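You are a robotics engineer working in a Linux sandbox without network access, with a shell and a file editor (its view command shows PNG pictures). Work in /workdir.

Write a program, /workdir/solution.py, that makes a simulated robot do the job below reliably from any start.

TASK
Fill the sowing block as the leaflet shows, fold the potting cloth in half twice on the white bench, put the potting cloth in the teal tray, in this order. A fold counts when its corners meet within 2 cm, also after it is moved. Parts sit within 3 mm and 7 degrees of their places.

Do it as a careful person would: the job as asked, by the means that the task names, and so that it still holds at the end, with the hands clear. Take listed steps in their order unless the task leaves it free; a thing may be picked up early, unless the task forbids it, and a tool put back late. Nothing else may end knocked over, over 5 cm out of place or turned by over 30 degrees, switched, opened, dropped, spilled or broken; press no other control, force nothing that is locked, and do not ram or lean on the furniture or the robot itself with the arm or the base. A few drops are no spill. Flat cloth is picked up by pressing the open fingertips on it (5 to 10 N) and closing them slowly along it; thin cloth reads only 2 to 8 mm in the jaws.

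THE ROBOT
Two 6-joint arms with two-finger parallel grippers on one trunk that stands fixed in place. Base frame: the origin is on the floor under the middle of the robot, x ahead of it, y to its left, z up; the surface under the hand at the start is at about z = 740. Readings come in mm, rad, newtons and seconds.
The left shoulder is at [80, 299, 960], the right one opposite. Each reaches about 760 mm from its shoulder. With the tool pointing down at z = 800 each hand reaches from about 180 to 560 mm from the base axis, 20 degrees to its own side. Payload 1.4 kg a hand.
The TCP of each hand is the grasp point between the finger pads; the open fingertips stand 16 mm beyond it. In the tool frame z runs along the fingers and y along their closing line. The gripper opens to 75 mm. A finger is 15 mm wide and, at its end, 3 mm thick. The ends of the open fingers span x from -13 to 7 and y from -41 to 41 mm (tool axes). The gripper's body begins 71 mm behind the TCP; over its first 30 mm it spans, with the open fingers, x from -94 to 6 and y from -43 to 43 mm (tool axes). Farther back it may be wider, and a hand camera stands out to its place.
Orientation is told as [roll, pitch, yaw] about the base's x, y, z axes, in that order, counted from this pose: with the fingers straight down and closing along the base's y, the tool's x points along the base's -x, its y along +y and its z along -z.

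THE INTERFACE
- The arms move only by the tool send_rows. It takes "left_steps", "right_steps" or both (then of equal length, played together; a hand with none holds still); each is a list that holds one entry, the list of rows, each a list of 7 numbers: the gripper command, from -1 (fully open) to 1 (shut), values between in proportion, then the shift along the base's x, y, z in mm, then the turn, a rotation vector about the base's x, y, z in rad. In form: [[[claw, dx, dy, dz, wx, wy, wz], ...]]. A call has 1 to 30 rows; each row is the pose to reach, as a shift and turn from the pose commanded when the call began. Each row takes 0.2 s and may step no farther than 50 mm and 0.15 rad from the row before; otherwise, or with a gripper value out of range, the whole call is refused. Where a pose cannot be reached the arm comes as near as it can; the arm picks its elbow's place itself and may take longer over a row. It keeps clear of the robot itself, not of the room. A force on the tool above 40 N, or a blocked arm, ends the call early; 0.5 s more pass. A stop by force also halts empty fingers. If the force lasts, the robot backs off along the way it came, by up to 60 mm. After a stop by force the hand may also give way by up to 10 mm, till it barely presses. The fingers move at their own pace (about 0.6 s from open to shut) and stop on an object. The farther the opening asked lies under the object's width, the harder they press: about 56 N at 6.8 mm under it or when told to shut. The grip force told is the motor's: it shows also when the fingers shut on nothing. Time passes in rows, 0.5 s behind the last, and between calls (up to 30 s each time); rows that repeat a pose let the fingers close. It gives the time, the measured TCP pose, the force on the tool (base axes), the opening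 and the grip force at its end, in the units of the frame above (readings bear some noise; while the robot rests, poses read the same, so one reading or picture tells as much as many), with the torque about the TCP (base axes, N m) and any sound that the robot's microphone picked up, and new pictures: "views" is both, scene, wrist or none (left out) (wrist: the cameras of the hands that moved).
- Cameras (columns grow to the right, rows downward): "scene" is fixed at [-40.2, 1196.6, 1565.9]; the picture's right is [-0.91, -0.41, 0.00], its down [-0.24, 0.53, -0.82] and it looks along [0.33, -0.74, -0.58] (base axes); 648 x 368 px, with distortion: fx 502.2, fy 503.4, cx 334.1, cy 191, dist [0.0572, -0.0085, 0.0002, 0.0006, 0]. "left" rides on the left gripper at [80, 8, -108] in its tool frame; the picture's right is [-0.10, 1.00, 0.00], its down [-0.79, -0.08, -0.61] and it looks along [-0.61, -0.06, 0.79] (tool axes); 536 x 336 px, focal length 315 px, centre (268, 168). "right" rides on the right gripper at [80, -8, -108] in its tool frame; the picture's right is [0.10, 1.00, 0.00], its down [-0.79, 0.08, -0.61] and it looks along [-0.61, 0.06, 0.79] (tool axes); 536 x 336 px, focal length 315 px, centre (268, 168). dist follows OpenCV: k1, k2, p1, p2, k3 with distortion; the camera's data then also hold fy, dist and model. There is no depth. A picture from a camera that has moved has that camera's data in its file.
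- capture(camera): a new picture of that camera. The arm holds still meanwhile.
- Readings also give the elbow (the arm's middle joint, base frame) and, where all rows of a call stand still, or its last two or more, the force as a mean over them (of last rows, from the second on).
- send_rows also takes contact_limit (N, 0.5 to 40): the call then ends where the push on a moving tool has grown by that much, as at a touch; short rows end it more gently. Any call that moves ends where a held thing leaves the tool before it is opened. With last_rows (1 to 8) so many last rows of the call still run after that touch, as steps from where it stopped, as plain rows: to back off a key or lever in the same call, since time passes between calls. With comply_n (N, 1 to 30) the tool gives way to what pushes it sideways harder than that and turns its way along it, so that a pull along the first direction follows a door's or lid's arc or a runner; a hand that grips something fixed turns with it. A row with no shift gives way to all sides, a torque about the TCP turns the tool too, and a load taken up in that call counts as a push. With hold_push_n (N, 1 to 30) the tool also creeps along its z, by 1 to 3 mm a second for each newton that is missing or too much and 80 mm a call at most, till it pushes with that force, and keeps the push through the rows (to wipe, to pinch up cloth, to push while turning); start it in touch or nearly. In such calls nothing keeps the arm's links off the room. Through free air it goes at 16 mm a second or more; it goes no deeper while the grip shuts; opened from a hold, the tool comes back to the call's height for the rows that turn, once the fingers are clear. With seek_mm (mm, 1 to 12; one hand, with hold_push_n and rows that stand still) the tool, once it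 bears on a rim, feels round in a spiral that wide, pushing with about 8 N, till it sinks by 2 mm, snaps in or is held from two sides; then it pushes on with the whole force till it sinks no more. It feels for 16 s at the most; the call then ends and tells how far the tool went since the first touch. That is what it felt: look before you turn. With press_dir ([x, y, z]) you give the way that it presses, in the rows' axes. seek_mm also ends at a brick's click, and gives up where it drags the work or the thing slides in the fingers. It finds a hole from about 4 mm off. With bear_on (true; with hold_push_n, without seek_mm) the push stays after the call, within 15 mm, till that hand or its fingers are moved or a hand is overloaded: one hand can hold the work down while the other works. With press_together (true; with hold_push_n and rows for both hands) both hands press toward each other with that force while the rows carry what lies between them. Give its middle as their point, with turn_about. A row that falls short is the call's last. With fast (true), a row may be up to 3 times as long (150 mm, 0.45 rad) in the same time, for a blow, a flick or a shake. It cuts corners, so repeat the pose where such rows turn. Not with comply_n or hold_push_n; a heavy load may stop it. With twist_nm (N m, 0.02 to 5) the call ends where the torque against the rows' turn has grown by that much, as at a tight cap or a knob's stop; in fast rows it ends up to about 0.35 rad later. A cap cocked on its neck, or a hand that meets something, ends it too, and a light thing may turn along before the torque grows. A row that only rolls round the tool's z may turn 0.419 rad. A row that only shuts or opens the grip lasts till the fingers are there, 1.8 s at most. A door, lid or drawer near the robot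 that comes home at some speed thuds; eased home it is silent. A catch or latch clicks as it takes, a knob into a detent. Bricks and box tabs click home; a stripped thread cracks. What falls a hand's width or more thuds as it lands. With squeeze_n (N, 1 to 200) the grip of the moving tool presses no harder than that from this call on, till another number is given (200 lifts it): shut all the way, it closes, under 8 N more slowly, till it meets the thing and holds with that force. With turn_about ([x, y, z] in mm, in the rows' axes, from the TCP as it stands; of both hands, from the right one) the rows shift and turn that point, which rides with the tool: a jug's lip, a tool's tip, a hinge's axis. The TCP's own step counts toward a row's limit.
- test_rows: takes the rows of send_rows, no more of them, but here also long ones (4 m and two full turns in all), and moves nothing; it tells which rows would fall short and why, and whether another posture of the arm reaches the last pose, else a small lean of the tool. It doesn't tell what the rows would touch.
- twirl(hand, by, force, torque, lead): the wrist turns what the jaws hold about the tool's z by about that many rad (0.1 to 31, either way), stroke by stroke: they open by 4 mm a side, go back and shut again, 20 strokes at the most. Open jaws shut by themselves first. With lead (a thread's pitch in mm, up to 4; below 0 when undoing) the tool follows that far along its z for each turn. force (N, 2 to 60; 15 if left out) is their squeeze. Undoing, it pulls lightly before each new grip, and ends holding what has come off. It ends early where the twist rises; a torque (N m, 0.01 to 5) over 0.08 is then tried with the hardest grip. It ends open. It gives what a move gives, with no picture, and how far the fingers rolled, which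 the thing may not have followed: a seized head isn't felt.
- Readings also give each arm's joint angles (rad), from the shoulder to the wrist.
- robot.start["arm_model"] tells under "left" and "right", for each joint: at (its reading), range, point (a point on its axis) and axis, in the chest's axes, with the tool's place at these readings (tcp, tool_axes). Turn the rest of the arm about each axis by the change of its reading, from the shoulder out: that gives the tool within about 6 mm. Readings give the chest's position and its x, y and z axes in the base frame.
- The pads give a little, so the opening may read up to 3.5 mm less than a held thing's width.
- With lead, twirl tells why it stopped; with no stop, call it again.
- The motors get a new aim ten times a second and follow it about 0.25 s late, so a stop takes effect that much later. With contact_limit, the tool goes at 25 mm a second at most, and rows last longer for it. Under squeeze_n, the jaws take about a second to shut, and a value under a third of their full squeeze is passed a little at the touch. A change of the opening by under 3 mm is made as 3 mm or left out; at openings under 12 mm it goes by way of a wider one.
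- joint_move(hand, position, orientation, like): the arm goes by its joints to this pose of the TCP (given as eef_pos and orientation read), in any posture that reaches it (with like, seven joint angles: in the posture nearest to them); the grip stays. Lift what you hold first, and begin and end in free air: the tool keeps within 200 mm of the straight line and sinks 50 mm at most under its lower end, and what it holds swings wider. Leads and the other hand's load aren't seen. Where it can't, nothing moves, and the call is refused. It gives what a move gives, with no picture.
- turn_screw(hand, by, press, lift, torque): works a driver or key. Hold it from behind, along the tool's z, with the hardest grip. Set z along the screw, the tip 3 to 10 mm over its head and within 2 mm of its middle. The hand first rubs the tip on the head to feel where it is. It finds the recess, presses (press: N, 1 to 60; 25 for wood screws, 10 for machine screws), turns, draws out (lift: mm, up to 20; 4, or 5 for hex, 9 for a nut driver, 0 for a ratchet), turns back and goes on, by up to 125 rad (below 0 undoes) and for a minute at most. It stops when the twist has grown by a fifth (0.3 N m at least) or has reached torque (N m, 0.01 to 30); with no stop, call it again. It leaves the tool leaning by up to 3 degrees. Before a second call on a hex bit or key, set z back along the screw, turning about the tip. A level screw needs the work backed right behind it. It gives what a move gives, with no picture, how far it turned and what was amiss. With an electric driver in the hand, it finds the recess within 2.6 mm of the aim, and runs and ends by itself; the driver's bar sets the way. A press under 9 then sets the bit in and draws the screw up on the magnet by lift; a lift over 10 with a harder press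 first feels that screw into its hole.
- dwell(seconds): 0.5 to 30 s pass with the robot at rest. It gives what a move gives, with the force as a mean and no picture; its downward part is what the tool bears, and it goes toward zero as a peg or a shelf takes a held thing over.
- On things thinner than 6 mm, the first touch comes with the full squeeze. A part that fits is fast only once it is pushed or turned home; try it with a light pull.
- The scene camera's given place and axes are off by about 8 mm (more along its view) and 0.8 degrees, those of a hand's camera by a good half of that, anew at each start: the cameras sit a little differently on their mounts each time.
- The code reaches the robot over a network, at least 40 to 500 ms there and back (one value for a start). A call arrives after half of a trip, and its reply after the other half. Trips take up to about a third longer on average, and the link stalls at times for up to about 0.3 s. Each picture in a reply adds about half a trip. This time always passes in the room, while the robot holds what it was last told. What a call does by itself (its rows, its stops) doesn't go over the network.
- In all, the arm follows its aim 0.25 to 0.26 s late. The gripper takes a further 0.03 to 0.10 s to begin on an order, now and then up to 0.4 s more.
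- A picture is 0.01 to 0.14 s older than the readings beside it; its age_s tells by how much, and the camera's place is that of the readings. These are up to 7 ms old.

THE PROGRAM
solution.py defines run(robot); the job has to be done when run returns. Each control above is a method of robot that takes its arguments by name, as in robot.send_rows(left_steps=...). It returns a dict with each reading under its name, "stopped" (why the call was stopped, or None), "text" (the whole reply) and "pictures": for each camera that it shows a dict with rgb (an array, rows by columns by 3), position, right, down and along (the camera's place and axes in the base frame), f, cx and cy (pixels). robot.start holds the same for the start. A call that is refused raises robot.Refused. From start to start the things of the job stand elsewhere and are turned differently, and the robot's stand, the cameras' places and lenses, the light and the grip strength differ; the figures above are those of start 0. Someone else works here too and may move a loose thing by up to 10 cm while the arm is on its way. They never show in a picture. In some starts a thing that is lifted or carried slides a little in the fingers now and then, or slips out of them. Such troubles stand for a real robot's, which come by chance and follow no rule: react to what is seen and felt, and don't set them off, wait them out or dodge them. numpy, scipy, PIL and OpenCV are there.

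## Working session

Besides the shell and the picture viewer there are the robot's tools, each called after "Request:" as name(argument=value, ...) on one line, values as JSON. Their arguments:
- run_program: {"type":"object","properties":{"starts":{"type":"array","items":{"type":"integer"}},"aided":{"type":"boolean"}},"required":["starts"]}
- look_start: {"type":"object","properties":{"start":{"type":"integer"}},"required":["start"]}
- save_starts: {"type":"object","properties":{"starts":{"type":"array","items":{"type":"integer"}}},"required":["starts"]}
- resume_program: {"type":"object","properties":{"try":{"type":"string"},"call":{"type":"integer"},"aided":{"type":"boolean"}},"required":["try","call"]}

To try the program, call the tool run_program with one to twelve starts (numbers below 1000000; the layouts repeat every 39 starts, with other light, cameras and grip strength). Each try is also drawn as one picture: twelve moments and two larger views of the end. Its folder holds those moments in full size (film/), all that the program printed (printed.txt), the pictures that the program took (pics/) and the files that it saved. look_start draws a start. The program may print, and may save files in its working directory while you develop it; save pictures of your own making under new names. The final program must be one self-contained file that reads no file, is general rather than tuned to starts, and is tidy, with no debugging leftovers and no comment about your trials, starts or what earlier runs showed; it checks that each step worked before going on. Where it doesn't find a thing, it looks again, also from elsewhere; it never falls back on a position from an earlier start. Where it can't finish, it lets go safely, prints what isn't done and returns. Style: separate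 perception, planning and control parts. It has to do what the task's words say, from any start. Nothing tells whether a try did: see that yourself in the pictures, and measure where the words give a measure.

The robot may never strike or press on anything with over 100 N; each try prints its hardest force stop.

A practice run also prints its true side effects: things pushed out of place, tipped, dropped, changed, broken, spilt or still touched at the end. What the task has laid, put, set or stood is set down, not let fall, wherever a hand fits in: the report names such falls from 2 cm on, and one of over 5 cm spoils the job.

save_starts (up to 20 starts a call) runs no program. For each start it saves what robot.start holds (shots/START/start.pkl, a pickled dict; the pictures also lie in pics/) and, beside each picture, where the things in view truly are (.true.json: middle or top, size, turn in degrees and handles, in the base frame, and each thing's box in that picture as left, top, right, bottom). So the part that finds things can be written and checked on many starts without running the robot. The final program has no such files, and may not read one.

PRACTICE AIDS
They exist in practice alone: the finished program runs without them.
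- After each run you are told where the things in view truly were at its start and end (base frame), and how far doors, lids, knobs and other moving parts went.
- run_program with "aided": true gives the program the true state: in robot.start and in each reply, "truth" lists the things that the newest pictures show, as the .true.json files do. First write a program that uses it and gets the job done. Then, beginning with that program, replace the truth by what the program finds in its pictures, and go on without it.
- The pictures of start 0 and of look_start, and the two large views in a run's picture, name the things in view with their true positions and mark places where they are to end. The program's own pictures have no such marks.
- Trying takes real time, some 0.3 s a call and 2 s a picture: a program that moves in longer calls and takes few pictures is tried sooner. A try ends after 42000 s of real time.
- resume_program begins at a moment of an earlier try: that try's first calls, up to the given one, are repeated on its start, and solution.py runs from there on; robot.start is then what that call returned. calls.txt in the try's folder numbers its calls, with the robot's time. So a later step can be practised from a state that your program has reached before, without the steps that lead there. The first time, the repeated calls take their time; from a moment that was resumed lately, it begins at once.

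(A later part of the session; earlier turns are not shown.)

```bash
cd /workdir; cat src/28_seecloth.py src/40_plan.py src/44_grasps.py
```

```text
# ======================================================================================================
# Perception: the bench from above, the cloth and the tray
# ======================================================================================================

class Chart:
    """Pictures laid onto a level plane: how much each spot looks like cloth, like the tray and like the bare bench.

    sights are pairs of a view and a mask of its usable pixels. Close and steep rays count most.
    """

    CELL = 2.0
    SPOTS = grid_of(np.arange(120, 860, CELL), np.arange(-720, 360, CELL)).reshape(370, 540, 2)

    def __init__(self, sights, height):
        spots = np.dstack([self.SPOTS, np.full(self.SPOTS.shape[:2], height)])
        total, weight = 0.0, 1e-12
        for view, usable in sights:
            pixels, rays = view.project(spots), view.camera[:3, 3] - spots
            share = (sample(usable, pixels) > 0.99) * (300 / np.linalg.norm(rays, axis=2))**6 * unit(rays)[..., 2]**12
            colours = np.dstack([soft(view.red, 0.05, 0.38), soft(-view.red, 0.1, 0.4),
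                                 soft(np.hypot(view.red, view.blue), 0.16, 0.08) * soft(view.light, 0.2, 0.35)])
            total, weight = total + share[..., None] * sample(colours, pixels), weight + share
        self.cloth, self.teal, self.bare = cv2.split((total / weight[..., None]).astype(np.float32))
        self.seen = (weight > 1e-7).astype(np.float32)

    def at(self, layer, points):
        return sample(layer, ((points[..., :2] - self.SPOTS[0, 0]) / self.CELL)[..., ::-1])

    def largest(self, mask):
        """The places of the mask's largest patch."""
        count, labels, stats, _ = cv2.connectedComponentsWithStats(cv2.morphologyEx(mask.astype(np.uint8), cv2.MORPH_OPEN, np.ones((3, 3))))
        return self.SPOTS[labels == 1 + stats[1:, cv2.CC_STAT_AREA].argmax()] if count > 1 else np.zeros((0, 2))

    def borders(self, layer, points, normals, reach=30):
        """How far out along its normal from each point the layer ends; not a number where that is not seen."""
        steps = np.arange(-reach, reach) + 0.5
        across = np.cross(normals, UP)[:, None, None] * np.array([-4, 0, 4])[:, None, None]
        lines = points[:, None, None] + normals[:, None, None] * steps[:, None] + across
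        values, seen = self.at(layer, lines).mean(1), self.at(self.seen, lines).min(1) > 0.99
        first = ((values < 0.5) | ~seen).argmax(1)
        near = np.abs(np.arange(len(steps)) + 0.5 - first[:, None]) < 4
        offsets = first - 4 + (values * near).sum(1) - reach
        return np.where((first >= 4) & (seen | ~near).all(1), offsets, np.nan)

    def fit(self, layer, outline, frame):
        """Move a level frame till the outline lies on the layer's border."""
        slopes = np.c_[outline.normals[:, :2], np.cross(outline.points, outline.normals)[:, 2] / 100]
        for reach in (50, 40, 30):
            offsets = self.borders(layer, apply(frame, outline.points), outline.normals @ frame[:3, :3].T, reach)
            known = ~np.isnan(offsets)
            step = least_squares(lambda step: np.r_[slopes[known] @ step - offsets[known], step / 20], np.zeros(3), loss="soft_l1", f_scale=2).x
            frame = frame @ pose_of([*step[:2], 0], about(2, step[2] / 100))
        return Trace(outline, frame, offsets - slopes @ step)

    def find(self, layer, outline, edge, yaw=None):
        """The outline fitted to the layer's largest patch on the bench, turned about as given or else as fits best."""
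        places = self.largest((layer > 0.7) & (self.SPOTS[..., 0] > edge))
        if len(places) * self.CELL**2 < 6000:
            return None
        middle, _, angle = cv2.minAreaRect(places.astype(np.float32))
        yaws = angle * DEG + np.arange(4) * np.pi / 2
        if yaw is not None:
            yaws = [yaws[np.abs(wrap(yaws - yaw)).argmin()]]
        return min((self.fit(layer, outline, frame_at(middle, turn)) for turn in yaws), key=lambda trace: trace.misfit)

    def front_edge(self):
        """The x of the bench's front edge, as far as the robot's trunk leaves it in sight."""
        band = np.abs(self.SPOTS[0, :, 1] + 150) < 350
        bare, seen = (layer[:, band].sum(1) for layer in (self.bare, self.seen * (1 - self.teal)))
        gain = np.cumsum(0.35 * seen - bare)[self.SPOTS[:, 0, 0] < 400]
        return max(self.SPOTS[gain.argmax(), 0, 0], TRUNK_HALF[0])


@dataclass
class Trace:
    """An outline where it was seen, with how far the border lies outside each of its stations."""

    outline: Outline
    frame: np.ndarray
    offsets: np.ndarray

    @property
    def seen(self):
        return np.mean(~np.isnan(self.offsets))

    @property
    def misfit(self):
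        return np.mean(np.minimum(np.nan_to_num(np.abs(self.offsets), nan=10), 20))

    @property
    def points(self):
        return apply(self.frame, self.outline.points + self.outline.normals * np.nan_to_num(self.offsets)[:, None])


# ======================================================================================================
# Planning: reach, clearance, ways and viewpoints
# ======================================================================================================

CARRY_HEIGHT = 850.0


def reachable(kinematics, joints):
    return ((joints > kinematics.LIMITS[:, 0]) & (joints < kinematics.LIMITS[:, 1])).all(-1)


def segment_distance(points, start, end):
    span = end - start
    share = np.clip(((points - start) * span).sum(-1) / (span * span).sum(-1), 0, 1)
    return np.linalg.norm(points - start - span * share[..., None], axis=-1)


def body_clearance(kinematics, joints, gap=45.0):
    """Room between the hand and the robot's trunk and the arm's own links."""
    fingers = [[x, side * (gap / 2 + y), z, radius] for side in (1, -1)
               for x, y, z, radius in ((0, 0, 10, 6), (0, 4, -18, 6), (-5, 12, -55, 11), (-9, 8, -80, 15), (-79, 8, -77, 15))]
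    balls = np.array([*fingers, [90, 0, -122, 22], [45, 0, -122, 8], [-44, 0, -115, 36]])
    centres = apply(kinematics.forward(joints), balls[:, :3])
    chain = kinematics.chain(joints)[..., None, :]
    trunk = np.linalg.norm(np.maximum(np.abs(centres - TRUNK_MIDDLE) - TRUNK_HALF, 0), axis=-1)
    foot = segment_distance(centres, kinematics.base - 100 * UP, kinematics.base) - 38
    upper = segment_distance(centres, chain[..., 0, :, :], chain[..., 1, :, :]) - 42
    fore = segment_distance(centres, chain[..., 1, :, :], chain[..., 2, :, :]) - 38
    return (np.minimum.reduce([trunk, foot, upper, fore]) - balls[:, 3]).min(-1)


def arm_balls(kinematics, joints):
    """Centres and radii of balls that cover the forearm, the wrist, the hand and its camera."""
    hand = np.array([[-44, 0, -126, 48], [-79, 30, -85, 22], [-79, -30, -85, 22], [-9, 55, -80, 18], [-9, -55, -80, 18],
                     [90, 0, -122, 22], [45, 0, -122, 10], [-20, 0, -35, 32]])
    chain = kinematics.chain(joints)
    wrist = pose_of(chain[..., 3, :], about(2, joints[..., 0]) @ about(1, joints[..., 1:4].sum(-1)))
    forearm = chain[..., 2:3, :] + np.array([[0], [0.25], [0.5], [0.75], [1]]) * (chain[..., 1:2, :] - chain[..., 2:3, :])
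    centres = np.concatenate([apply(kinematics.forward(joints), hand[:, :3]), apply(wrist, [[-55, 0, -10]]), forearm], -2)
    return centres, np.r_[hand[:, 3], 43, 57, 45, 50, 58, 62]


def room_between(one, other):
    """Room between two sets of balls."""
    apart = np.linalg.norm(one[0][..., :, None, :] - other[0][..., None, :, :], axis=-1)
    return (apart - one[1][:, None] - other[1]).min((-1, -2))


def joint_way(kinematics, start, end, step=40.0):
    """Evenly spaced joint values after start up to end, in steps that one row can take."""
    poses = kinematics.forward(np.linspace(start, end, 13))
    shift = np.linalg.norm(np.diff(poses[:, :3, 3], axis=0), axis=1).max()
    turn = np.linalg.norm(rotvec(poses[1:, :3, :3] @ np.swapaxes(poses[:-1, :3, :3], 1, 2)), axis=1).max()
    return np.linspace(start, end, int(12 * max(shift / step, turn / 0.125)) + 2)[1:]


class Lookouts:
    """Postures of an arm from which its camera looks down on the bench from a safe height."""

    def __init__(self, rig):
        self.rig, kinematics = rig, rig.kinematics
        side = np.sign(kinematics.base[1])
        table = grid_of(np.arange(220, 541, 53), side * np.arange(-40, 641, 68), (895, 940, 985, 1030),
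                        np.arange(-120, 121, 20) * DEG, np.arange(-22, 45, 11) * DEG)
        joints = kinematics.inverse(tool_pose(table[:, :3], table[:, 3], table[:, 4]))
        joints = joints[reachable(kinematics, joints) & (joints[:, 2] > 0.5)]
        self.joints = joints[body_clearance(kinematics, joints) > 35]

    def sight(self, points, gap, postures=None, load=(), steep=0.55):
        """For each posture and point: 1 if seen from close by, less from afar or at a slant, 0 if hidden."""
        lens, cameras = self.rig.lens, self.rig.tool(self.joints if postures is None else postures) @ self.rig.mount
        seen = sample(lens.free_of(self.rig.mount, [*Hand.hulls(gap), *load], 18), lens.project(cameras, points))
        rays = cameras[:, None, :3, 3] - points
        distance = np.linalg.norm(rays, axis=2)
        behind_trunk = (points[:, 0] + rays[..., 0] * (860 - points[:, 2]) / rays[..., 2]) < 178
        for hull in load:
            seen *= apply(cameras @ np.linalg.inv(self.rig.mount), hull)[..., 2:].min(1) > CARRY_HEIGHT - 6
        return seen * ~behind_trunk * soft(distance, 800, 330) * soft(rays[..., 2] / distance, 0.3, steep)

    def covering(self, points, gap, count, taken=(), load=(), steep=0.55):
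        """Postures that together show the points best, each unlike the others and those taken before."""
        sight, need, chosen = self.sight(points, gap, load=load, steep=steep), np.ones(len(points)), list(taken)
        for _ in range(count):
            novelty = np.ones(len(sight))
            for joints in chosen:
                novelty *= 1 - 0.7 * np.exp(-((self.joints - joints)**2).sum(1))
            best = (sight @ need * novelty).argmax()
            need *= 1 - 0.65 * sight[best]
            chosen.append(self.joints[best])
        return chosen[len(taken):]

    def near(self, points, gap, joints, load=()):
        """The given posture if it shows the points well, or else a similar one that does."""
        postures = np.r_[[joints], self.joints]
        apart = np.linalg.norm((postures - joints) * [2, 1.5, 1, 1, 1.5, 0.7], axis=1)
        rating = self.sight(points, gap, postures, load).mean(1) - 0.2 * apart - 0.15 * (apart > 0)
        return postures[rating.argmax()]

    def spread(self, points, gap, count, taken):
        """Postures that show nearly all of the points and lie far apart in the joints."""
        sight = self.sight(points, gap).mean(1)
        pool, chosen = self.joints[sight > 0.72 * sight.max()], list(taken)
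        for _ in range(count):
            apart = np.linalg.norm((pool[:, None] - np.array(chosen)) * [1.5, 1.5, 1, 1, 1.5, 0.7], axis=2)
            chosen.append(pool[apart.min(1).argmax()])
        return chosen[len(taken):]


def shortest_tour(start, stops):
    stops, tour = list(stops), [start]
    while stops:
        tour.append(stops.pop(int(np.argmin([np.abs(stop - tour[-1]).max() for stop in stops]))))
    return tour[1:]


def high_way(kinematics, start, end, load=(), other=None):
    """Joint values from one raised posture to another, bowed to keep hand and load up and off the other arm's balls."""
    way, balls = joint_way(kinematics, start, end), np.array([*Hand.balls(40), *([*point, 0] for hull in load for point in hull)])
    bow = np.sin(np.linspace(0, np.pi, len(way) + 1)[1:, None])
    best = (-np.inf, way)
    for aside, back, out in itertools.product((0, 0.15, 0.35), (0, 0.1, 0.2, 0.35), (0, 0.25, 0.5)):
        trial = way + bow * [aside * np.sign(kinematics.base[1]), -back, 0, -out, 0, 0]
        height = (apply(kinematics.forward(trial), balls[:, :3])[..., 2] - balls[:, 3]).min(1)
        room = min(height.min() - min(CARRY_HEIGHT, height[0], height[-1]) + 2, body_clearance(kinematics, trial).min() - 20, 0)
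        if other is not None:
            apart = room_between(arm_balls(kinematics, trial), other)
            room = min(room, apart.min() - min(30, apart[0], apart[-1]) + 2)
        if room > best[0]:
            best = (room, trial)
        if room == 0:
            break
    stops = np.r_[[start], best[1]]
    return np.concatenate([joint_way(kinematics, a, b, 48) for a, b in zip(stops, stops[1:])])


# ======================================================================================================
# Planning: taking and placing parts
# ======================================================================================================

SLANTS = np.arange(-140, 141, 5) * DEG


class Obstacles:
    """The bench, the block and the parts, as the hand must keep clear of them."""

    def __init__(self, block, places):
        self.block, self.places = block, places

    def clearance(self, tools, balls, with_block=True):
        """Least room around balls that ride with each tool pose."""
        centres = apply(tools, balls[:, :3]).reshape(-1, 3)
        room = np.full(len(centres), 60.0)
        low = np.flatnonzero(centres[:, 2] - np.resize(balls[:, 3], len(centres)) < BENCH + 120)
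        centres = centres[low]
        if with_block:
            room[low] = np.minimum(centres[:, 2] - BENCH + 4, Block.distance(apply(np.linalg.inv(self.block), centres)) + 6)
        for part, pose in self.places.items():
            near = np.flatnonzero(np.linalg.norm(centres - apply(pose, [0, 0, 40]), axis=1) < 110)
            distance = part.distance(apply(np.linalg.inv(pose), centres[near]))
            room[low[near]] = np.minimum(room[low[near]], distance)
        room = room.reshape(tools.shape[:-2] + (-1,))
        return np.where(room < 60, room - balls[:, 3], 60).min(-1)


@dataclass(eq=False)
class Access:
    """A way for the hand to a part's place: tool poses from the place up to where the part can be carried."""

    poses: np.ndarray
    slant: float
    gap: float
    room: float
    merit: float


def jaw_gap(part, height):
    """The width of the part where fingers with their TCP at this height touch it."""
    return 2 * part.radius(np.linspace(height - Hand.TIP, height + 35, 30)).max()


def accesses(rig, obstacles, part, place, height, slants, in_hole=False):
    """The free ways to a place, best first, for a part held at this height and at these slants to the fingers."""
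    axis, grip = place[:3, 2], apply(place, [0, 0, height])
    grip[2] = max(grip[2], BENCH + Hand.TIP + 3)
    bearing = heading(grip - rig.kinematics.base)
    if axis[2] > 0.95:
        yaws = bearing + np.arange(-130, 131, 10) * DEG
    else:
        yaws = heading(axis) + np.array([0, np.pi])
    slant, yaw, backing = grid_of(slants, yaws, (-0.65, -0.3, 0, 0.35, 0.8)).T
    tilt = slant - np.arctan2(about(2, yaw)[..., 0] @ axis, axis[2])
    keep = (np.abs(tilt - 5 * DEG) < 58 * DEG) & (np.abs(backing - tilt) < 0.45)
    slant, yaw, backing, tilt = (values[keep] for values in (slant, yaw, backing, tilt))
    ahead = about(2, yaw)[..., 0]
    straight = Block.HOLE_DEPTH + 7 if in_hole else 8
    rise = CARRY_HEIGHT - part.hull(place)[:, 2].min() + 2
    rises = np.r_[0, straight / 2, np.linspace(straight, rise, 6)]
    backs = np.maximum(rises - straight, 0)[:, None] * backing[:, None, None] * ahead[:, None]
    tools = tool_pose(grip + rises[:, None] * UP - backs, yaw[:, None], tilt[:, None])
    joints = rig.joints_for(tools, 2)
    keep = reachable(rig.kinematics, joints).all(1)
    tools, joints, slant, yaw, backing, tilt = (values[keep] for values in (tools, joints, slant, yaw, backing, tilt))
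    if not len(tools):
        return []
    body_room = body_clearance(rig.kinematics, joints).min(1)
    load_room = obstacles.clearance(pose_of(tools[:, 2:, :3, 3] - grip), part.balls(place), with_block=False).min(1)
    comfort = (3 * soft(joints[..., 2].min(1), 0.36, 0.7) + 2 * soft(np.abs(joints[..., 5]).max(1), 1.93, 1.6)
               + 8 * soft(body_room, 0, 25) - 1.2 * np.abs(wrap(yaw - bearing)) - 3 * np.abs(backing - tilt)
               - 3 * np.abs(tilt - 0.1) - 6 * soft(np.abs(tilt), 0.5, 1.0))
    found = []
    for spare, worth in ((18, 0), (11, -2.5)):
        gap = jaw_gap(part, height) + spare
        rooms = np.minimum(obstacles.clearance(tools, Hand.balls(gap)).min(1), load_room + 2)
        merits = np.minimum(rooms, 12) + np.minimum(rooms, 25) / 8 + comfort + worth
        found += [Access(tools[k], slant[k], gap, rooms[k], merits[k]) for k in np.flatnonzero((rooms > 3) & (body_room > 4))]
    return sorted(found, key=lambda access: -access.merit)


def onward(sources, targets):
    """The sources whose slant one of the targets shares, those with the best pair first."""
    best = {access.slant: access.merit for access in reversed(targets)}
    return sorted((access for access in sources if access.slant in best),
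                  key=lambda access: -2 * min(access.merit, best[access.slant]) - access.merit - best[access.slant])


def seat_of(block, part):
    return block @ pose_of(Block.HOLES[part.hole] - Block.HOLE_DEPTH * UP)


def centred(held, height):
    """A part's pose in the tool frame once the jaws have pushed its axis into their middle plane."""
    axis = unit(held[:3, 2] * [1, 0, 1])
    return pose_of(apply(held, height * UP) * [1, 0, 1] - height * axis, about(1, np.arctan2(axis[0], axis[2])))


def placing(tool, held, place):
    """The tool pose near the given one that puts a held part at a place."""
    turn = np.cross(tool[:3, :3] @ held[:3, 2], place[:3, 2])
    axes = rot(unit(turn) * np.arcsin(np.linalg.norm(turn))) @ tool[:3, :3]
    return pose_of(place[:3, 3] - axes @ held[:3, 3], axes)


def free_spots(obstacles, rig, avoided=(), count=3):
    """Places on the bare bench, in easy reach, where a part can be stood for a new grip."""
    spots = grid_of(np.arange(330, 561, 15), np.arange(150, 511, 15), [BENCH])
    local = apply(np.linalg.inv(obstacles.block), spots)
    room = np.where(spots[:, 0] < obstacles.block[0, 3], Block.distance(local), 0)
    for pose in obstacles.places.values():
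        room = np.minimum(room, segment_distance(spots, pose[:3, 3], apply(pose, [0, 0, 80])) - 15)
    for point in avoided:
        room = np.minimum(room, np.linalg.norm(spots - point, axis=1) - 90)
    reach = np.linalg.norm((spots - rig.kinematics.base)[:, :2], axis=1)
    return peaks(pose_of(spots), np.minimum(room, 80) - np.abs(reach - 340) / 4 + 200, count, 50)


class Router:
    """Plans the moves that bring a part to its hole: straight, or by standing it down or laying it down for a new grip."""

    def __init__(self, rig, obstacles, part):
        self.rig, self.obstacles, self.part = rig, obstacles, part
        self.seat = seat_of(obstacles.block, part)

    def ways(self, place, height=None, slants=SLANTS):
        return accesses(self.rig, self.obstacles, self.part, place, height or self.part.grip, slants, place is self.seat)

    def goals(self, aside_from=None):
        """Places with their ways, nearest to the job's end first; only spots on the bench when it is to go aside from a point."""
        spots = free_spots(self.obstacles, self.rig, [] if aside_from is None else [aside_from])
        seats, stands = self.ways(self.seat), []
        if aside_from is None:
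            yield self.seat, seats
        for spot in spots:
            ways = self.ways(spot)
            if onward(ways, seats):
                stands += ways
                yield spot, ways
        for spot, yaw in itertools.product(spots[:2], np.arange(4) * np.pi / 2):
            place = spot @ pose_of([0, 0, 0], about(2, yaw)) @ self.part.lying()
            ways = self.ways(place)
            if onward(ways, sorted(stands, key=lambda way: -way.merit)):
                yield place, ways

    def takes(self, place, aside_from=None):
        """Ways to take the part from its place, best first."""
        sources = self.ways(place)
        for _, targets in self.goals(aside_from) if sources else ():
            yield from onward(sources, targets)[:12]

    def puts(self, held, aside_from=None):
        """Places to put the held part, and ways there, best first."""
        axis = held[:3, 2]
        for place, _ in self.goals(aside_from):
            for way in self.ways(place, -held[:3, 3] @ axis, [np.arctan2(-axis[0], -axis[2])])[:12]:
                yield place, way
```

```bash
cd /workdir; cat dev/t76.py; cat dev/sp.py; cat dev/st.sh; ls runs/067_start23 | head -30; grep -n "STOP" runs/067_start*/log.txt | cut -c1-170 | head -40
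```

```text
"""t76.py RUNS : haul grip relative to the true corners, and the outcome"""
from common import *; import re,sys,glob,os
os.chdir('/tmp'); sys.path.insert(0,'/workdir/dev'); from lib import *
rows=[]
for R in sys.argv[1].split(','):
  for d in sorted(glob.glob(f'/workdir/runs/{R}_start*')):
    run=d.split('/')[-1]; log=open(d+'/log.txt').read()
    if 'SHOT gripped' not in log or 'SHOT tray' not in log: continue
    L=calls(run); cal=pickle.load(open(d+'/cal.pkl','rb')); rig=Rig(L[0][2],'right'); rig.errors,rig.mount=cal['rigs']['right']
    b=int(re.findall(r'SHOT gripped (\d+)',log)[-1]); t=int(re.findall(r'SHOT tray (\d+)',log)[-1])
    a=[i for i in range(b) if abs(L[i][2].get('right_finger_gap',0)-50)<3][-1]
    def C(i):
        while True:
            t=[x for x in L[i][2].get('truth',[]) if x['name']=='potting cloth']
            if t: return np.array(t[0]['own_corners']),t[0]['top_z']-740
            i-=1
    def tips(i):
        r=L[i][2]; T=rig.tool(rig.kinematics.inverse(read_pose(r,'right'))); P=apply(T,np.array([[0,s*r['right_finger_gap']/2,16] for s in(1,-1)])); return P[np.argsort(P[:,2])],T
    (c,top),(e,_),(f,_)=C(a),C(b),C(t); P,T=tips(a); u=(P[1]-P[0])*[1,1,0]; u/=np.linalg.norm(u); A=np.array([u,np.cross(UP,u),UP]); Q,T2=tips(a+2)
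    n=lambda v:'%4.0f,%3.0f,%2.0f'%tuple(A@v); g=L[a+2][2]['right_finger_gap']
    rows.append((g,f'{run:13s} low-c1 {n(P[0]-c[1])} up-c0 {n(P[1]-c[0])} top {top:2.0f} shut-c1 {n(Q.mean(0)-e[1])} c1move {n(e[1]-c[1])} D0 {n(e[0]-e[1]-c[0]+c[1])} g {g} tilt {np.degrees(np.arcsin(T[2,0])):3.0f}'))
for k,t in sorted(rows): print(t)
"""sp.py RUN [tags]: corners relative to c2, in the packet's axes"""
import sys,glob,re,numpy as np
tags=(sys.argv[2] if len(sys.argv)>2 else 'fold,tray').split(',')
for d in sorted(glob.glob(f'/workdir/runs/{sys.argv[1]}_start*'),key=lambda d:int(d.split('start')[-1])):
    L=open(d+'/log.txt').read().split('\n'); out=[]; rows=[]; g=''
    for i,l in enumerate(L):
        m=re.search(r'SHOT (\w+) \d+ (\S+ \S+ \S+ \S+) top (\d+) g (\S+) (\S+)',l)
        if m: rows.append([m[1],np.array([c.split(',') for c in m[2].split()],float),m[3],m[4],m[5],None,None])
        m=re.search(r'RESULT ([OSP]) \w+ \d+ at \S+ \S+ (\S+)',l)
        if m: rows[-1][5:]=m[1],float(m[2])
    for i,(tag,C,top,gl,gr,kind,yaw) in enumerate(rows):
        if tag=='pinched': out.append(f'g{gl}/{gr}')
        if tag=='gripped': out.append(f'G{gr}')
        if tag not in tags or kind=='S' or np.linalg.norm(C[0]-C[2])>90: continue
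        if yaw is None: yaw=next((r[6] for r in rows[i:] if r[5]=='P'),0)
        a=np.radians(yaw); R=np.array([[np.cos(a),-np.sin(a),0],[np.sin(a),np.cos(a),0],[0,0,1]]); D=(C-C[2])@R
        sp=np.linalg.norm(C[:,None]-C,axis=2).max(); h=np.linalg.norm((C[:,None]-C)[...,:2],axis=2).max()
        out.append(f'{tag} {sp:.0f}/{h:.0f} '+' '.join('%d,%d,%d'%tuple(np.round(D[k])) for k in (0,3,1)))
    print(d.split('start')[-1].ljust(4),' | '.join(out))
#!/bin/bash
cd /workdir; python3 dev/sp.py $1 ${2:-fold,tray}; for d in runs/$1_start*; do echo -n "${d##*_start}:" $(grep -E "RESULT S|FAILED|STOP|pinch |\] (haul|flip) |Failure" $d/log.txt | sed -E 's/^\[[0-9]* [0-9]*s\] *//; s/; the commanded.*//; s/RESULT ([SP]) (slid|fold|tray) ([0-9]*) at ([-0-9 ]*)\|.*/\1\3/; s/(haul|flip) (inf|[0-9][0-9]\.|[5-9]\.).*//; s/(haul|flip) ([0-9.inf]*) .*/\1\2/; s/pinch /p/; s/STOP stopped in row [0-9]* \((.).*held thing.*/lost\1/; s/ +/ /g; s/,//g' | cut -c1-70 | tr '\n' ' ' | cut -c1-420) "; "; done; echo
cal.pkl
calls.txt
film
film.png
log.pkl
log.txt
pics
printed.txt
solution.py
```

```bash
cd /workdir; cat src/20_see.py src/25_seeparts.py
```

```text
# ======================================================================================================
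# Perception: pictures and edges
# ======================================================================================================

def sample(image, pixels):
    """The image's values at sub-pixel places of any array shape; zero outside."""
    flat = np.zeros((-(-max(pixels.size, 2) // 1024) * 512, 2), np.float32)
    count = pixels.size // 2
    flat[:count] = pixels.reshape(-1, 2)
    values = cv2.remap(image, flat.reshape(-1, 512, 2), None, cv2.INTER_LINEAR)
    return values.reshape(len(flat), -1)[:count].reshape(pixels.shape[:-1] + image.shape[2:])


def soft(value, low, high):
    """0 at low, 1 at high, linear between."""
    return np.clip((value - low) / (high - low), 0, 1).astype(np.float32)


class Lens:
    """A pinhole camera model."""

    def __init__(self, picture):
        self.focal = picture["f"]
        self.centre = np.array([picture["cx"], picture["cy"]]) - 0.5
        self.shape = picture["rgb"].shape[:2]

    def project(self, camera, points):
        local = apply(np.linalg.inv(camera), points)
        pixels = local[..., :2] / np.maximum(local[..., 2:], 1.0) * self.focal + self.centre
        return np.clip(pixels, -5000, 5000)

    def free_of(self, camera, hulls, margin=3):
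        """1 where none of the convex bodies covers the picture, with a margin in pixels."""
        free = np.ones(self.shape, np.uint8)
        for hull in hulls:
            if apply(np.linalg.inv(camera), hull)[:, 2].min() > 5:
                cv2.fillConvexPoly(free, cv2.convexHull(np.round(self.project(camera, hull)).astype(np.int32)), 0)
        kernel = np.ones((2 * margin + 1,) * 2, np.uint8)
        return cv2.erode(free, kernel, borderType=cv2.BORDER_CONSTANT, borderValue=0).astype(np.float32)


class View:
    """A picture of a hand camera, with colours told relative to the bench's white.

    load and other are the hulls of what the hand holds, in the tool frame, and of the other arm.
    """

    def __init__(self, picture, rig, joints, gap, load=(), other=()):
        self.rig, self.lens, self.joints, self.gap, self.load, self.other = rig, rig.lens, joints, gap, load, other
        rgb = picture["rgb"].astype(np.float32)
        self.edges = cv2.GaussianBlur(np.sqrt(rgb + 8), (0, 0), 0.7)
        right, down = (cv2.Sobel(self.edges, -1, *order, scale=1 / 8) for order in ((1, 0), (0, 1)))
        self.tensor = cv2.GaussianBlur(np.dstack([(right * right).sum(2), (right * down).sum(2), (down * down).sum(2)]), (0, 0), 1.2)
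        self.place()
        smooth = cv2.GaussianBlur(rgb, (0, 0), 0.8) + 6
        relative = smooth / self.bench_white(smooth)
        self.light = relative.mean(2)
        self.red = np.log(relative[..., 0] / relative[..., 1])
        self.blue = np.log(relative[..., 2] / relative[..., 1])

    def place(self, pitch=0.0):
        """Take the camera's pose from the rig's present calibration, with the wrist pitched by so much more."""
        self.tool = self.rig.tool(self.joints + pitch * np.eye(6)[3])
        self.camera = self.tool @ self.rig.mount
        pixels = grid_of(*map(np.arange, self.lens.shape))[:, ::-1]
        beyond = np.abs(self.on_plane(pixels, TRUNK_MIDDLE[2] + TRUNK_HALF[2]) - TRUNK_MIDDLE) - TRUNK_HALF
        past_trunk = (beyond[:, :2].max(1) > 8) | (self.camera[0, 3] > 250) | (self.camera[2, 3] < 860)
        self.free = self.lens.free_of(self.rig.mount, Hand.hulls(self.gap)) * past_trunk.reshape(self.lens.shape)

    def bench_white(self, rgb):
        pixels = grid_of(np.arange(0, self.lens.shape[1], 4), np.arange(0, self.lens.shape[0], 4))
        colours, spots = sample(rgb, pixels), self.on_plane(pixels, BENCH)
        plain = ((sample(self.free, pixels) > 0.5) & (colours.max(1) < 1.35 * colours.min(1)) & (colours[:, 1] > 100)
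                 & (np.abs(spots[:, 0] - 450) < 300) & (np.abs(spots[:, 1]) < 650))
        if plain.sum() > 150:
            self.rig.white = np.median(colours[plain], 0)
        return self.rig.white

    def project(self, points):
        return self.lens.project(self.camera, points)

    def on_plane(self, pixels, height):
        rays = np.concatenate([(pixels - self.lens.centre) / self.lens.focal, np.ones_like(pixels[..., :1])], -1)
        rays = rays @ self.camera[:3, :3].T
        return self.camera[:3, 3] + rays * (height - self.camera[2, 3]) / np.minimum(rays[..., 2:], -1e-3)

    def free_of(self, hulls, margin=2):
        return self.free * self.lens.free_of(self.camera, hulls, margin)

    def normals(self, points, directions):
        """Pixels of points on an edge, and the edge's normals in the picture."""
        pixels = self.project(points)
        along = unit(self.project(points + directions * 0.5) - pixels)
        return pixels, along[..., ::-1] * [1, -1]

    def find_edges(self, pixels, normals, reach):
        """Offset and weight of the strongest colour edge within reach along each normal."""
        steps = np.arange(-reach - 0.5, reach + 0.51, 0.25)
        profile = sample(self.edges, pixels[:, None] + steps[:, None] * normals[:, None])
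        slope, steps = np.linalg.norm(profile[:, 4:] - profile[:, :-4], axis=2), steps[2:-2]
        peak, strength = slope.argmax(1), slope.max(1)
        crest = np.maximum(slope - 0.8 * strength[:, None], 0) * (np.abs(steps - steps[peak, None]) < 1.1)
        offsets = (crest * steps).sum(1) / (crest.sum(1) + 1e-9)
        return offsets, np.minimum(strength / 1.2, 1) * (peak > 0) * (peak < len(steps) - 1)


@dataclass
class Fit:
    pose: np.ndarray
    covariance: np.ndarray
    support: float
    count: int


def spread_of(shift, turn, axes=np.eye(3)):
    """Information matrix of a pose known to these standard deviations along and about the axes."""
    scaled = np.kron(np.eye(2), axes) / np.r_[np.broadcast_to(shift, 3), np.broadcast_to(turn, 3)]
    return scaled @ scaled.T


def snap(view, usable, outline, pose, shifts):
    """Of the shifted poses, the one whose outline lies on the strongest edges, and that strength from 0 to 1."""
    points, directions = outline(apply(np.linalg.inv(pose), view.camera[:3, 3]))
    normals = view.normals(apply(pose, points), directions @ pose[:3, :3].T)[1]
    pixels = view.project(apply(pose, points) + shifts[:, None])
    step = np.linalg.norm(sample(view.edges, pixels + 0.8 * normals) - sample(view.edges, pixels - 0.8 * normals), axis=2)
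    seen = sample(usable, pixels)
    strengths = (seen * step / (step + 0.9)).sum(1) / (seen.sum(1) + 0.2 * len(points))
    return shifted(pose, shifts[strengths.argmax()]), strengths.max()


def align(sights, outline, pose, information, reaches, prior=None):
    """Move a thing's pose till its outline lies on the edges in the pictures.

    sights are pairs of a view and a mask of its usable pixels; information tells how firmly the pose is tied to
    the prior. The support is the share of the visible outline that ends on an edge.
    """
    prior = pose if prior is None else prior
    hessian, support, count = information, 0.0, 0
    for reach in reaches:
        found = []
        for view, usable in sights:
            points, directions = outline(apply(np.linalg.inv(pose), view.camera[:3, 3]))
            pixels, normals = view.normals(apply(pose, points), directions @ pose[:3, :3].T)
            seen = sample(usable, pixels) > 0.99
            offsets, weights = view.find_edges(pixels[seen], normals[seen], reach)
            found.append((view, points[seen], pixels[seen] + normals[seen] * offsets[:, None], normals[seen], weights))
        weights = np.concatenate([entry[4] for entry in found])

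        def misses(trial):
            return np.concatenate([((view.project(apply(trial, points)) - goals) * normals).sum(1)
                                   for view, points, goals, normals, _ in found])

        for _ in range(3):
            miss = misses(pose)
            slopes = np.array([(misses(nudged(pose, step)) - miss) / step.sum()
                               for step in np.diag([0.01] * 3 + [1e-4] * 3)])
            weighted = slopes * (weights**2 / (1 + (miss / max(reach / 4, 0.4))**2))
            hessian = weighted @ slopes.T + information
            pose = nudged(pose, -np.linalg.solve(hessian, weighted @ miss + information @ twist_between(prior, pose)))
        count = len(weights)
        support = ((np.abs(misses(pose)) < 0.8) & (weights > 0.2)).sum() / max(count, 1)
    return Fit(pose, np.linalg.inv(hessian), support, count)


# ======================================================================================================
# Perception: the block, and what it tells about the arms
# ======================================================================================================

def levelled(block):
    return pose_of([*block[:2, 3], Block.TOP], about(2, heading(block[:3, 0])))


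def search_block(view, usable, middle, span, yaws):
    """The likeliest level pose of the block's pattern of wood and holes, within span of middle."""
    cell = 4.0
    wood = soft(view.red, 0.15, 0.3) * soft(-view.blue, 0.15, 0.3) * soft(view.light, 0.12, 0.2) * soft(view.light, 0.8, 0.6)
    around_light = cv2.morphologyEx(view.light, cv2.MORPH_CLOSE, np.ones((41, 41), np.uint8))
    evidence = np.dstack([2 * wood - 1, soft(view.light / around_light, 0.85, 0.55) * 2]) * usable[..., None]
    offsets = np.arange(-(span + 160) // cell, (span + 160) // cell + 1) * cell
    spots = grid_of(middle[0] + offsets, middle[1] + offsets, [Block.TOP]).reshape(len(offsets), -1, 3)
    woods, darks = cv2.split(sample(evidence, view.project(spots)))
    stencil = grid_of(np.arange(-38, 39) * cell, np.arange(-38, 39) * cell, [0])
    inside = (np.abs(spots[..., :2] - middle[:2]) <= span).all(-1)
    toward = -view.camera[:3, 2]
    best = (-np.inf, None)
    for yaw in yaws:
        local = stencil @ about(2, yaw)
        rim = (np.linalg.norm(local[:, None] - Block.HOLES, axis=2) - Block.BORES).min(1)
        edge = (np.abs(local[:, :2]) - Block.HALF).max(1)
        zones = [(edge < -2) & (rim > 2), (edge > 4) & (edge < 14) & (stencil @ toward < 0), rim < -2]
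        top, around, holes = ((zone / zone.sum()).reshape(77, 77).astype(np.float32) for zone in zones)
        score = np.where(inside, cv2.filter2D(woods, -1, top - 0.5 * around) + cv2.filter2D(darks, -1, holes - top), -9)
        if score.max() > best[0]:
            best = (score.max(), pose_of(spots[np.unravel_index(score.argmax(), score.shape)], about(2, yaw)))
    return best[1]


def find_block(view, usable_at, middle, span, yaws, flips=(0.0,)):
    """The best edge fit of the block around the search's result, which may be a hole's pitch off.

    usable_at gives the usable pixels for a pose of the block, or for an unknown one.
    """
    guess = search_block(view, usable_at(None), middle, span, yaws)
    guesses = [guess @ pose_of([slide, 0, 0], about(2, flip)) for slide in (0, -51, 51) for flip in flips]
    fits = [align([(view, usable_at(guess))], Block.outline, guess, spread_of(25, 4 * DEG), (9, 6, 4, 3, 2, 1.5))
            for guess in guesses]
    return max(fits, key=lambda fit: fit.support * min(fit.count, 200))


class Rig:
    """Where an arm's tool and camera truly are, given its joint readings.

    The errors are a shift and turn of the workspace, which the joints follow only so far, joint offsets, sag under
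    the hand's weight, and a shift and turn of the tool. The tool's place reads about true at the workspace's middle.
    """

    USUAL = np.r_[0, 0, 2, np.array([0, -0.5, 0, *[0] * 6, 0.25, 0.25, 0.8, 0.4]) * DEG, 0.7, 0, -1.1, 0, 0, 0]
    SPREAD = np.r_[12, 8, 3, np.array([0.3, 0.5, 1, 1, 0.3, 0.3, 2.8, 1.5, 3, 0.3, 0.4, 0.6, 0.7]) * DEG, [0.8] * 3, [0.25 * DEG] * 3]
    FOLLOWED = 0.15

    def __init__(self, start, side):
        picture = start["pictures"][side]
        self.kinematics, self.lens = Kinematics(start, side), Lens(picture)
        self.middle = np.array([400, self.kinematics.base[1], 850])
        self.errors = self.USUAL
        self.white = np.full(3, 180.0, np.float32)
        axes = rot(rotvec(np.array([picture["right"], picture["down"], picture["along"]]).T))
        self.mount = np.linalg.inv(read_pose(start, side)) @ pose_of(picture["position"], axes)

    def bend(self, joints, errors):
        kinematics, small = self.kinematics, 1e-3
        move = pose_of(self.middle + small * errors[:3], rot(small * errors[3:6])) @ pose_of(-self.middle)
        follow = (kinematics.inverse(move @ kinematics.forward(joints)) - joints) / small
        follow *= self.FOLLOWED / np.maximum(np.abs(follow).max(-1, keepdims=True), self.FOLLOWED)
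        return follow + errors[6:12] + kinematics.levers(joints) * np.r_[0, errors[12:16], 0]

    def tool(self, joints, errors=None):
        errors = self.errors if errors is None else errors
        return self.kinematics.forward(joints + self.bend(joints, errors)) @ pose_of(errors[16:19], rot(errors[19:]))

    def joints_for(self, tool, rounds=5):
        """The readings at which the tool truly has this pose."""
        joints = true = self.kinematics.inverse(tool @ np.linalg.inv(pose_of(self.errors[16:19], rot(self.errors[19:]))))
        for _ in range(rounds):
            joints = true - self.bend(joints, self.errors)
        return np.where(true[..., 2:3] > 0.25, joints, true)

    def fit_mount(self, view):
        """Correct the camera's place on the hand by the fingers' outline; tells whether that was found."""
        points, directions = Hand.outline(view.gap)
        pixels, normals = view.normals(apply(view.tool, points), directions @ view.tool[:3, :3].T)
        grey = cv2.GaussianBlur(view.edges.mean(2), (0, 0), 2)
        slope = np.dstack([cv2.Sobel(grey, -1, 1, 0), cv2.Sobel(grey, -1, 0, 1)])
        shifts = grid_of(*[np.arange(-12, 12.1, 1.5)] * 3)
        across = (sample(slope, view.project(apply(view.tool, points + shifts[:, None]))) * normals).sum(2)
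        guess = view.tool @ pose_of(shifts[np.minimum(np.abs(across), 3).sum(1).argmax()])
        fit = align([(view, self.lens.free_of(view.camera, []))], lambda eye: (points, directions), guess,
                    spread_of(8, 0.4 * DEG), (5, 3, 2, 1.5), view.tool)
        if fit.support > 0.6:
            self.mount = np.linalg.inv(fit.pose) @ view.camera
            view.place()
        return fit.support > 0.6


def read_pose(reply, side):
    axes = Rotation.from_euler("xyz", reply[side + "_orientation"]).as_matrix() @ about(1, np.pi)
    return pose_of(reply[side + "_eef_pos"], axes)


class Sighting:
    """The block's pose as one camera saw it, with the means to weigh a miss against it.

    Sightings with the same stay number saw the block at the same place.
    """

    def __init__(self, view, fit, stay):
        self.rig, self.joints, self.stay = view.rig, view.joints, stay
        self.seen = np.linalg.inv(view.tool) @ fit.pose
        lever = fit.pose[:3, 3] - apply(view.tool, [0, 0, -170])
        play = np.block([[np.eye(3), np.cross(np.eye(3), lever).T], [np.zeros((3, 3)), np.eye(3)]])
        play = play * np.r_[[0.5] * 3, [0.12 * DEG] * 3]
        self.whiten = np.linalg.inv(np.linalg.cholesky(fit.covariance + play @ play.T))


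def calibrate(sightings):
    """Fit the rigs' errors and the block's places to the sightings; gives its last place and each sighting's miss."""
    rigs, size = list(dict.fromkeys(sighting.rig for sighting in sightings)), len(Rig.SPREAD)
    joints, seen, whiten, stays = (np.array([getattr(sighting, name) for sighting in sightings])
                                   for name in ("joints", "seen", "whiten", "stay"))
    owners = np.array([rigs.index(sighting.rig) for sighting in sightings])

    def unpack(values):
        scaled, places = values[:size * len(rigs)].reshape(-1, size), values[size * len(rigs):].reshape(-1, 3)
        blocks = pose_of(places * [1, 1, 0] + Block.TOP * UP, about(2, places[:, 2] / 100))
        return Rig.USUAL + scaled * Rig.SPREAD, blocks

    def misses(values):
        errors, blocks = unpack(values)
        tools, middles = np.zeros(seen.shape), []
        for k, rig in enumerate(rigs):
            poses = rig.tool(np.r_[joints[owners == k], [rig.kinematics.inverse(tool_pose(rig.middle))]], errors[k])
            tools[owners == k] = poses[:-1]
            middles.append((poses[-1, :3, 3] - rig.middle - [-1, -1, 2]) / 1.5)
        twists = twist_between(blocks[stays], tools @ seen)
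        return np.concatenate([(whiten @ twists[..., None]).ravel(), *middles, values[:size * len(rigs)]])

    guess = [(rig.errors - Rig.USUAL) / Rig.SPREAD for rig in rigs]
    for k in np.unique(stays, return_index=True)[1]:
        block = sightings[k].rig.tool(joints[k]) @ seen[k]
        guess.append([*block[:2, 3], 100 * heading(block[:3, 0])])
    solution = least_squares(misses, np.concatenate(guess), loss="soft_l1", f_scale=2.5, max_nfev=20)
    errors, blocks = unpack(solution.x)
    for rig, found in zip(rigs, errors):
        rig.errors = found
    return blocks[-1], np.linalg.norm(solution.fun[:6 * len(sightings)].reshape(-1, 6), axis=1)


# ======================================================================================================
# Perception: the parts
# ======================================================================================================

# Logarithms of red to green, of blue to green and of the brightness, each relative to the bench.
COLOURS = {
    "red": (0.95, -0.08, -0.65), "yellow": (0.2, -1.1, -0.33), "blue": (-0.41, 0.52, -0.5), "green": (-0.48, -0.42, -0.75),
    "purple": (0.4, 0.58, -0.8), "rubber": (0.64, -0.5, -0.5), "steel": (0.03, -0.02, -0.35), "beech": (0.18, -0.28, -0.2),
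    "grey": (-0.03, 0.03, -0.55), "brass": (0.25, -0.93, -0.6), "milky": (0.01, 0.0, -0.2), "black": (0.02, 0.02, -1.25),
    "bristle": (0.14, -0.23, -0.35),
}


def likeness(view, material):
    """How well each pixel's colour fits a material, from 0 to 1; saturation may differ more than hue."""
    red, blue, light = COLOURS[material]
    strength = np.hypot(red, blue)
    along = ((view.red - red) * red + (view.blue - blue) * blue) / strength / (0.06 + 0.25 * strength)
    across = ((view.red - red) * blue - (view.blue - blue) * red) / strength / (0.06 + 0.1 * strength)
    return np.exp(-0.5 * (along**2 + across**2 + ((np.log(view.light) - light) / 0.45)**2)).astype(np.float32)


def part_scores(sights, part, poses):
    """For each pose, how well the part's colours and sides would match the pictures, from 0 to 1."""
    feet, axes = poses[:, None, :3, 3], poses[:, None, :3, 2]
    heights, radii = part.bands[:, :1], part.bands[:, 1:]
    total, weight = np.zeros(len(poses)), np.zeros(len(poses))
    for view, usable in sights:
        near = np.flatnonzero(sample(cv2.dilate(usable, np.ones((41, 41))), view.project((feet + axes * 35)[:, 0])))
        centres, ray = feet[near] + axes[near] * heights, view.camera[:3, 3] - feet[near] - axes[near] * 35
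        side = unit(np.cross(axes[near], ray))
        front = np.cross(side, axes[near])
        faces = np.stack([view.project(centres + radii * (0.83 * front + way * side)) for way in (0.55, -0.55)])
        rims = np.stack([view.project(centres + radii * way * side) for way in (1, -1)])
        materials = np.array(part.band_materials)
        colour = np.zeros(faces.shape[:-1])
        for material in set(part.band_materials):
            colour[..., materials == material] = sample(likeness(view, material), faces[:, :, materials == material])
        across = unit(rims[0] - rims[1])
        products = np.stack([across[..., 0]**2, 2 * across[..., 0] * across[..., 1], across[..., 1]**2], -1)
        edge = soft(np.sqrt(np.maximum((sample(view.tensor, rims) * products).sum(-1), 0)), 0.05, 0.4)
        face_seen, rim_seen = sample(usable, faces), sample(usable, rims)
        colour = (colour * face_seen).sum((0, 2)) / (face_seen.sum((0, 2)) + 1)
        edges = (edge * rim_seen).sum(2) / (rim_seen.sum(2) + 0.5)
        share = face_seen.mean((0, 2)) * soft(np.linalg.norm(ray[:, 0], axis=1), 900, 400)
        total[near] += share * np.sqrt(colour * np.sqrt(edges.prod(0)))
        weight[near] += share
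    return total / (weight + 0.25)


def peaks(poses, scores, count, apart=15):
    """The best poses that lie apart from each other."""
    scores, best = scores.copy(), []
    middles = apply(poses, [0, 0, 35])
    for _ in range(count):
        k = scores.argmax()
        best.append(poses[k])
        scores[np.linalg.norm(middles - middles[k], axis=1) < apart] = -1
    return best


def level_shifts(span, step):
    offsets = np.arange(-span, span + 0.1, step)
    return grid_of(offsets, offsets, [0])


def fit_part(sights, part, guess, information, sunk=0.0):
    """Align a part from a guessed pose; gives the fit and a rating of it from 0 to 1."""
    fit = align(sights, lambda eye: part.outline(eye, sunk), guess, information, (4, 3, 2, 1.5))
    return fit, float(np.sqrt(fit.support * part_scores(sights, part, fit.pose[None])[0]))


def search_part(sights, part, poses, information, count):
    """The best rated fit that starts from one of the poses."""
    scores = np.concatenate([part_scores(sights, part, poses[k:k + 20000]) for k in range(0, len(poses), 20000)])
    fits = []
    for peak in peaks(poses, scores, count, 25):
        guesses = shifted(peak, level_shifts(3, 1.5))
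        fits.append(fit_part(sights, part, guesses[part_scores(sights, part, guesses).argmax()], information))
    return max(fits, key=lambda found: found[1])


def shown_share(view, usable, part, pose):
    points = part.outline(apply(np.linalg.inv(pose), view.camera[:3, 3]))[0]
    return (sample(usable, view.project(apply(pose, points))) > 0.99).mean()


def fit_held(view, part, gripped):
    """The part's pose in the tool frame. It may have slid from the pose it was gripped in, or clearly swung."""
    axes, sights = view.tool[:3, :3], [(view, view.free)]

    def snapped(swing, span, step):
        offsets = np.arange(-span, span + 0.1, step)
        guess = view.tool @ pose_of([0, 0, 0], about(1, swing)) @ gripped
        return snap(view, view.free, part.outline, guess, grid_of(offsets, [-0.4, 0, 0.4], offsets) @ axes.T)

    def aligned(guess, swing):
        return align(sights, part.outline, guess, spread_of([0.7, 0.5, 0.7], [0.4 * DEG, swing, 0.4 * DEG], axes), (2, 1.5))

    fit = aligned(snapped(0, 5, 0.4)[0], 0.1 * DEG)
    say('  held',twist_between(gripped,np.linalg.inv(view.tool)@fit.pose)/[1,1,1,DEG,DEG,DEG],round(fit.support,2),view.gap)  # DEV
    if fit.support < 0.75:
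        guess = max((snapped(swing, 16, 0.8) for swing in np.arange(-30, 31, 5) * DEG), key=lambda found: found[1])[0]
        slid = aligned(snap(view, view.free, part.outline, guess, level_shifts(0.9, 0.3)[:, [0, 2, 1]] @ axes.T)[0], 3 * DEG)
        say('  slid?',twist_between(gripped,np.linalg.inv(view.tool)@slid.pose)/[1,1,1,DEG,DEG,DEG],round(slid.support,2),'SLID'*int(slid.support>max(fit.support+.2,.66)))  # DEV
        if slid.support > max(fit.support + 0.2, 0.66):
            fit = slid
    mark(view,'held',part.outline,fit.pose)  # DEV
    return np.linalg.inv(view.tool) @ fit.pose if fit.support > 0.45 else gripped
```

```bash
cd /workdir/dev; sed -i 's/-50)<3/-42)<3/' t76.py; python3 t76.py 067; python3 t74.py 067 | cut -c1-200; cd ..; cat runs/067_start23/printed.txt | tail -5; grep -h "slide\|drape\|flip" runs/067_start23/log.txt | cut -c1-200
```

```text
067_start2    out  -8.6 in0 38.6,-15.7 in3 32.5, -9.7 dz  1.1 z03  -3| D   0,  0 z -10 8.1 3.4
067_start211  out  -9.6 in0 38.4,-14.8 in3 32.7,-12.0 dz  1.5 z03  -2| D   1,  0 z  -4 6.4 5.9
067_start250  out  -6.9 in0 41.1,-17.3 in3 33.4,-12.3 dz  1.6 z03  -2| D   1,  1 z -30 4.8
067_start11   out  -7.5 in0 40.1,-15.6 in3 33.9,-13.0 dz  1.2 z03  -2| D   3, -2 z  -4 7.0 6.0
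067_start13   out -10.2 in0 38.3,-13.8 in3 34.0, -9.1 dz  1.1 z03  -2| D   1,  0 z  -6 7.0 4.2
067_start133  out  -7.1 in0 41.1,-14.5 in3 34.1,-10.9 dz  1.6 z03  -2| D   2,  1 z -28 8.8 9.5 3.0
067_start55   out  -9.8 in0 38.6,-16.1 in3 34.6,-11.8 dz  1.4 z03  -2| D  -0,  1 z  -3 4.0
067_start23   out  -7.1 in0 39.3,-14.9 in3 34.9,-11.4 dz  1.6 z03  -2| D   0,  0 z  -4 4.3 4.3
067_start12   out  -4.8 in0 41.6,-13.5 in3 35.4,-12.4 dz  1.5 z03  -2| D   1,  1 z -30 8.5 3.2
067_start94   out  -5.8 in0 42.8,-15.7 in3 35.5,-12.7 dz  1.5 z03  -2| D  -1,  1 z -31 10.9 9.6 9.6
067_start172  out  -6.9 in0 41.4,-17.2 in3 35.8,-12.6 dz  1.6 z03  -2| D   1, -1 z  -4 6.8 6.5 6.1
067_start16   out  -0.1 in0 47.4,-13.6 in3 42.0,-10.1 dz  1.4 z03  -2| D   4, -3 z  -4 3.8
[39 67s] drape 7.9 [311, -84, 1, 30, 7, 28, 7, 13, 13, 6, 4, 20, 20]
[39 67s] slide 1 0.1 [466. -40.   0.] [ 466.  -86.    0. -101.    4.   53.   -1.    0.]
[60 106s] drape 0.1 [310, -29, 1, 13, 12, 13, 12, 3, 0, 7, 5, 20, 20]
[110 202s] flip inf False
[110 202s] slide 1 1.7 [490. -72.  91.] [504. -72.  87. -36. -65.  -6.   0.  32.]
[134 246s] flip 0.4 [344, 22, -5, -87, -1, 0, 29, -3, -1, 28, 2, -21, 31, 0, 0, 17, -2, -9, 18, 1, -29, 17]
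[212 354s] slide 1 0.1 [ 689. -191.   76.] [ 684. -192.   76.   -3.  -18.  -59.   -0.   44.]Traceback (most recent call last):
  File "/workdir/dev/t76.py", line 19, in <module>
    (c,top),(e,_),(f,_)=C(a),C(b),C(t); P,T=tips(a); u=(P[1]-P[0])*[1,1,0]; u/=np.linalg.norm(u); A=np.array([u,np.cross(UP,u),UP]); Q,T2=tips(a+2)
                                                                                                                                          ~~~~^^^^^
  File "/workdir/dev/t76.py", line 18, in tips
    r=L[i][2]; T=rig.tool(rig.kinematics.inverse(read_pose(r,'right'))); P=apply(T,np.array([[0,s*r['right_finger_gap']/2,16] for s in(1,-1)])); return P[np.argsort(P[:,2])],T
                                                 ~~~~~~~~~^^^^^^^^^^^
  File "/workdir/dev/lib.py", line 661, in read_pose
    axes = Rotation.from_euler("xyz", reply[side + "_orientation"]).as_matrix() @ about(1, np.pi)
                                      ~~~~~^^^^^^^^^^^^^^^^^^^^^^^
KeyError: 'right_orientation'
```

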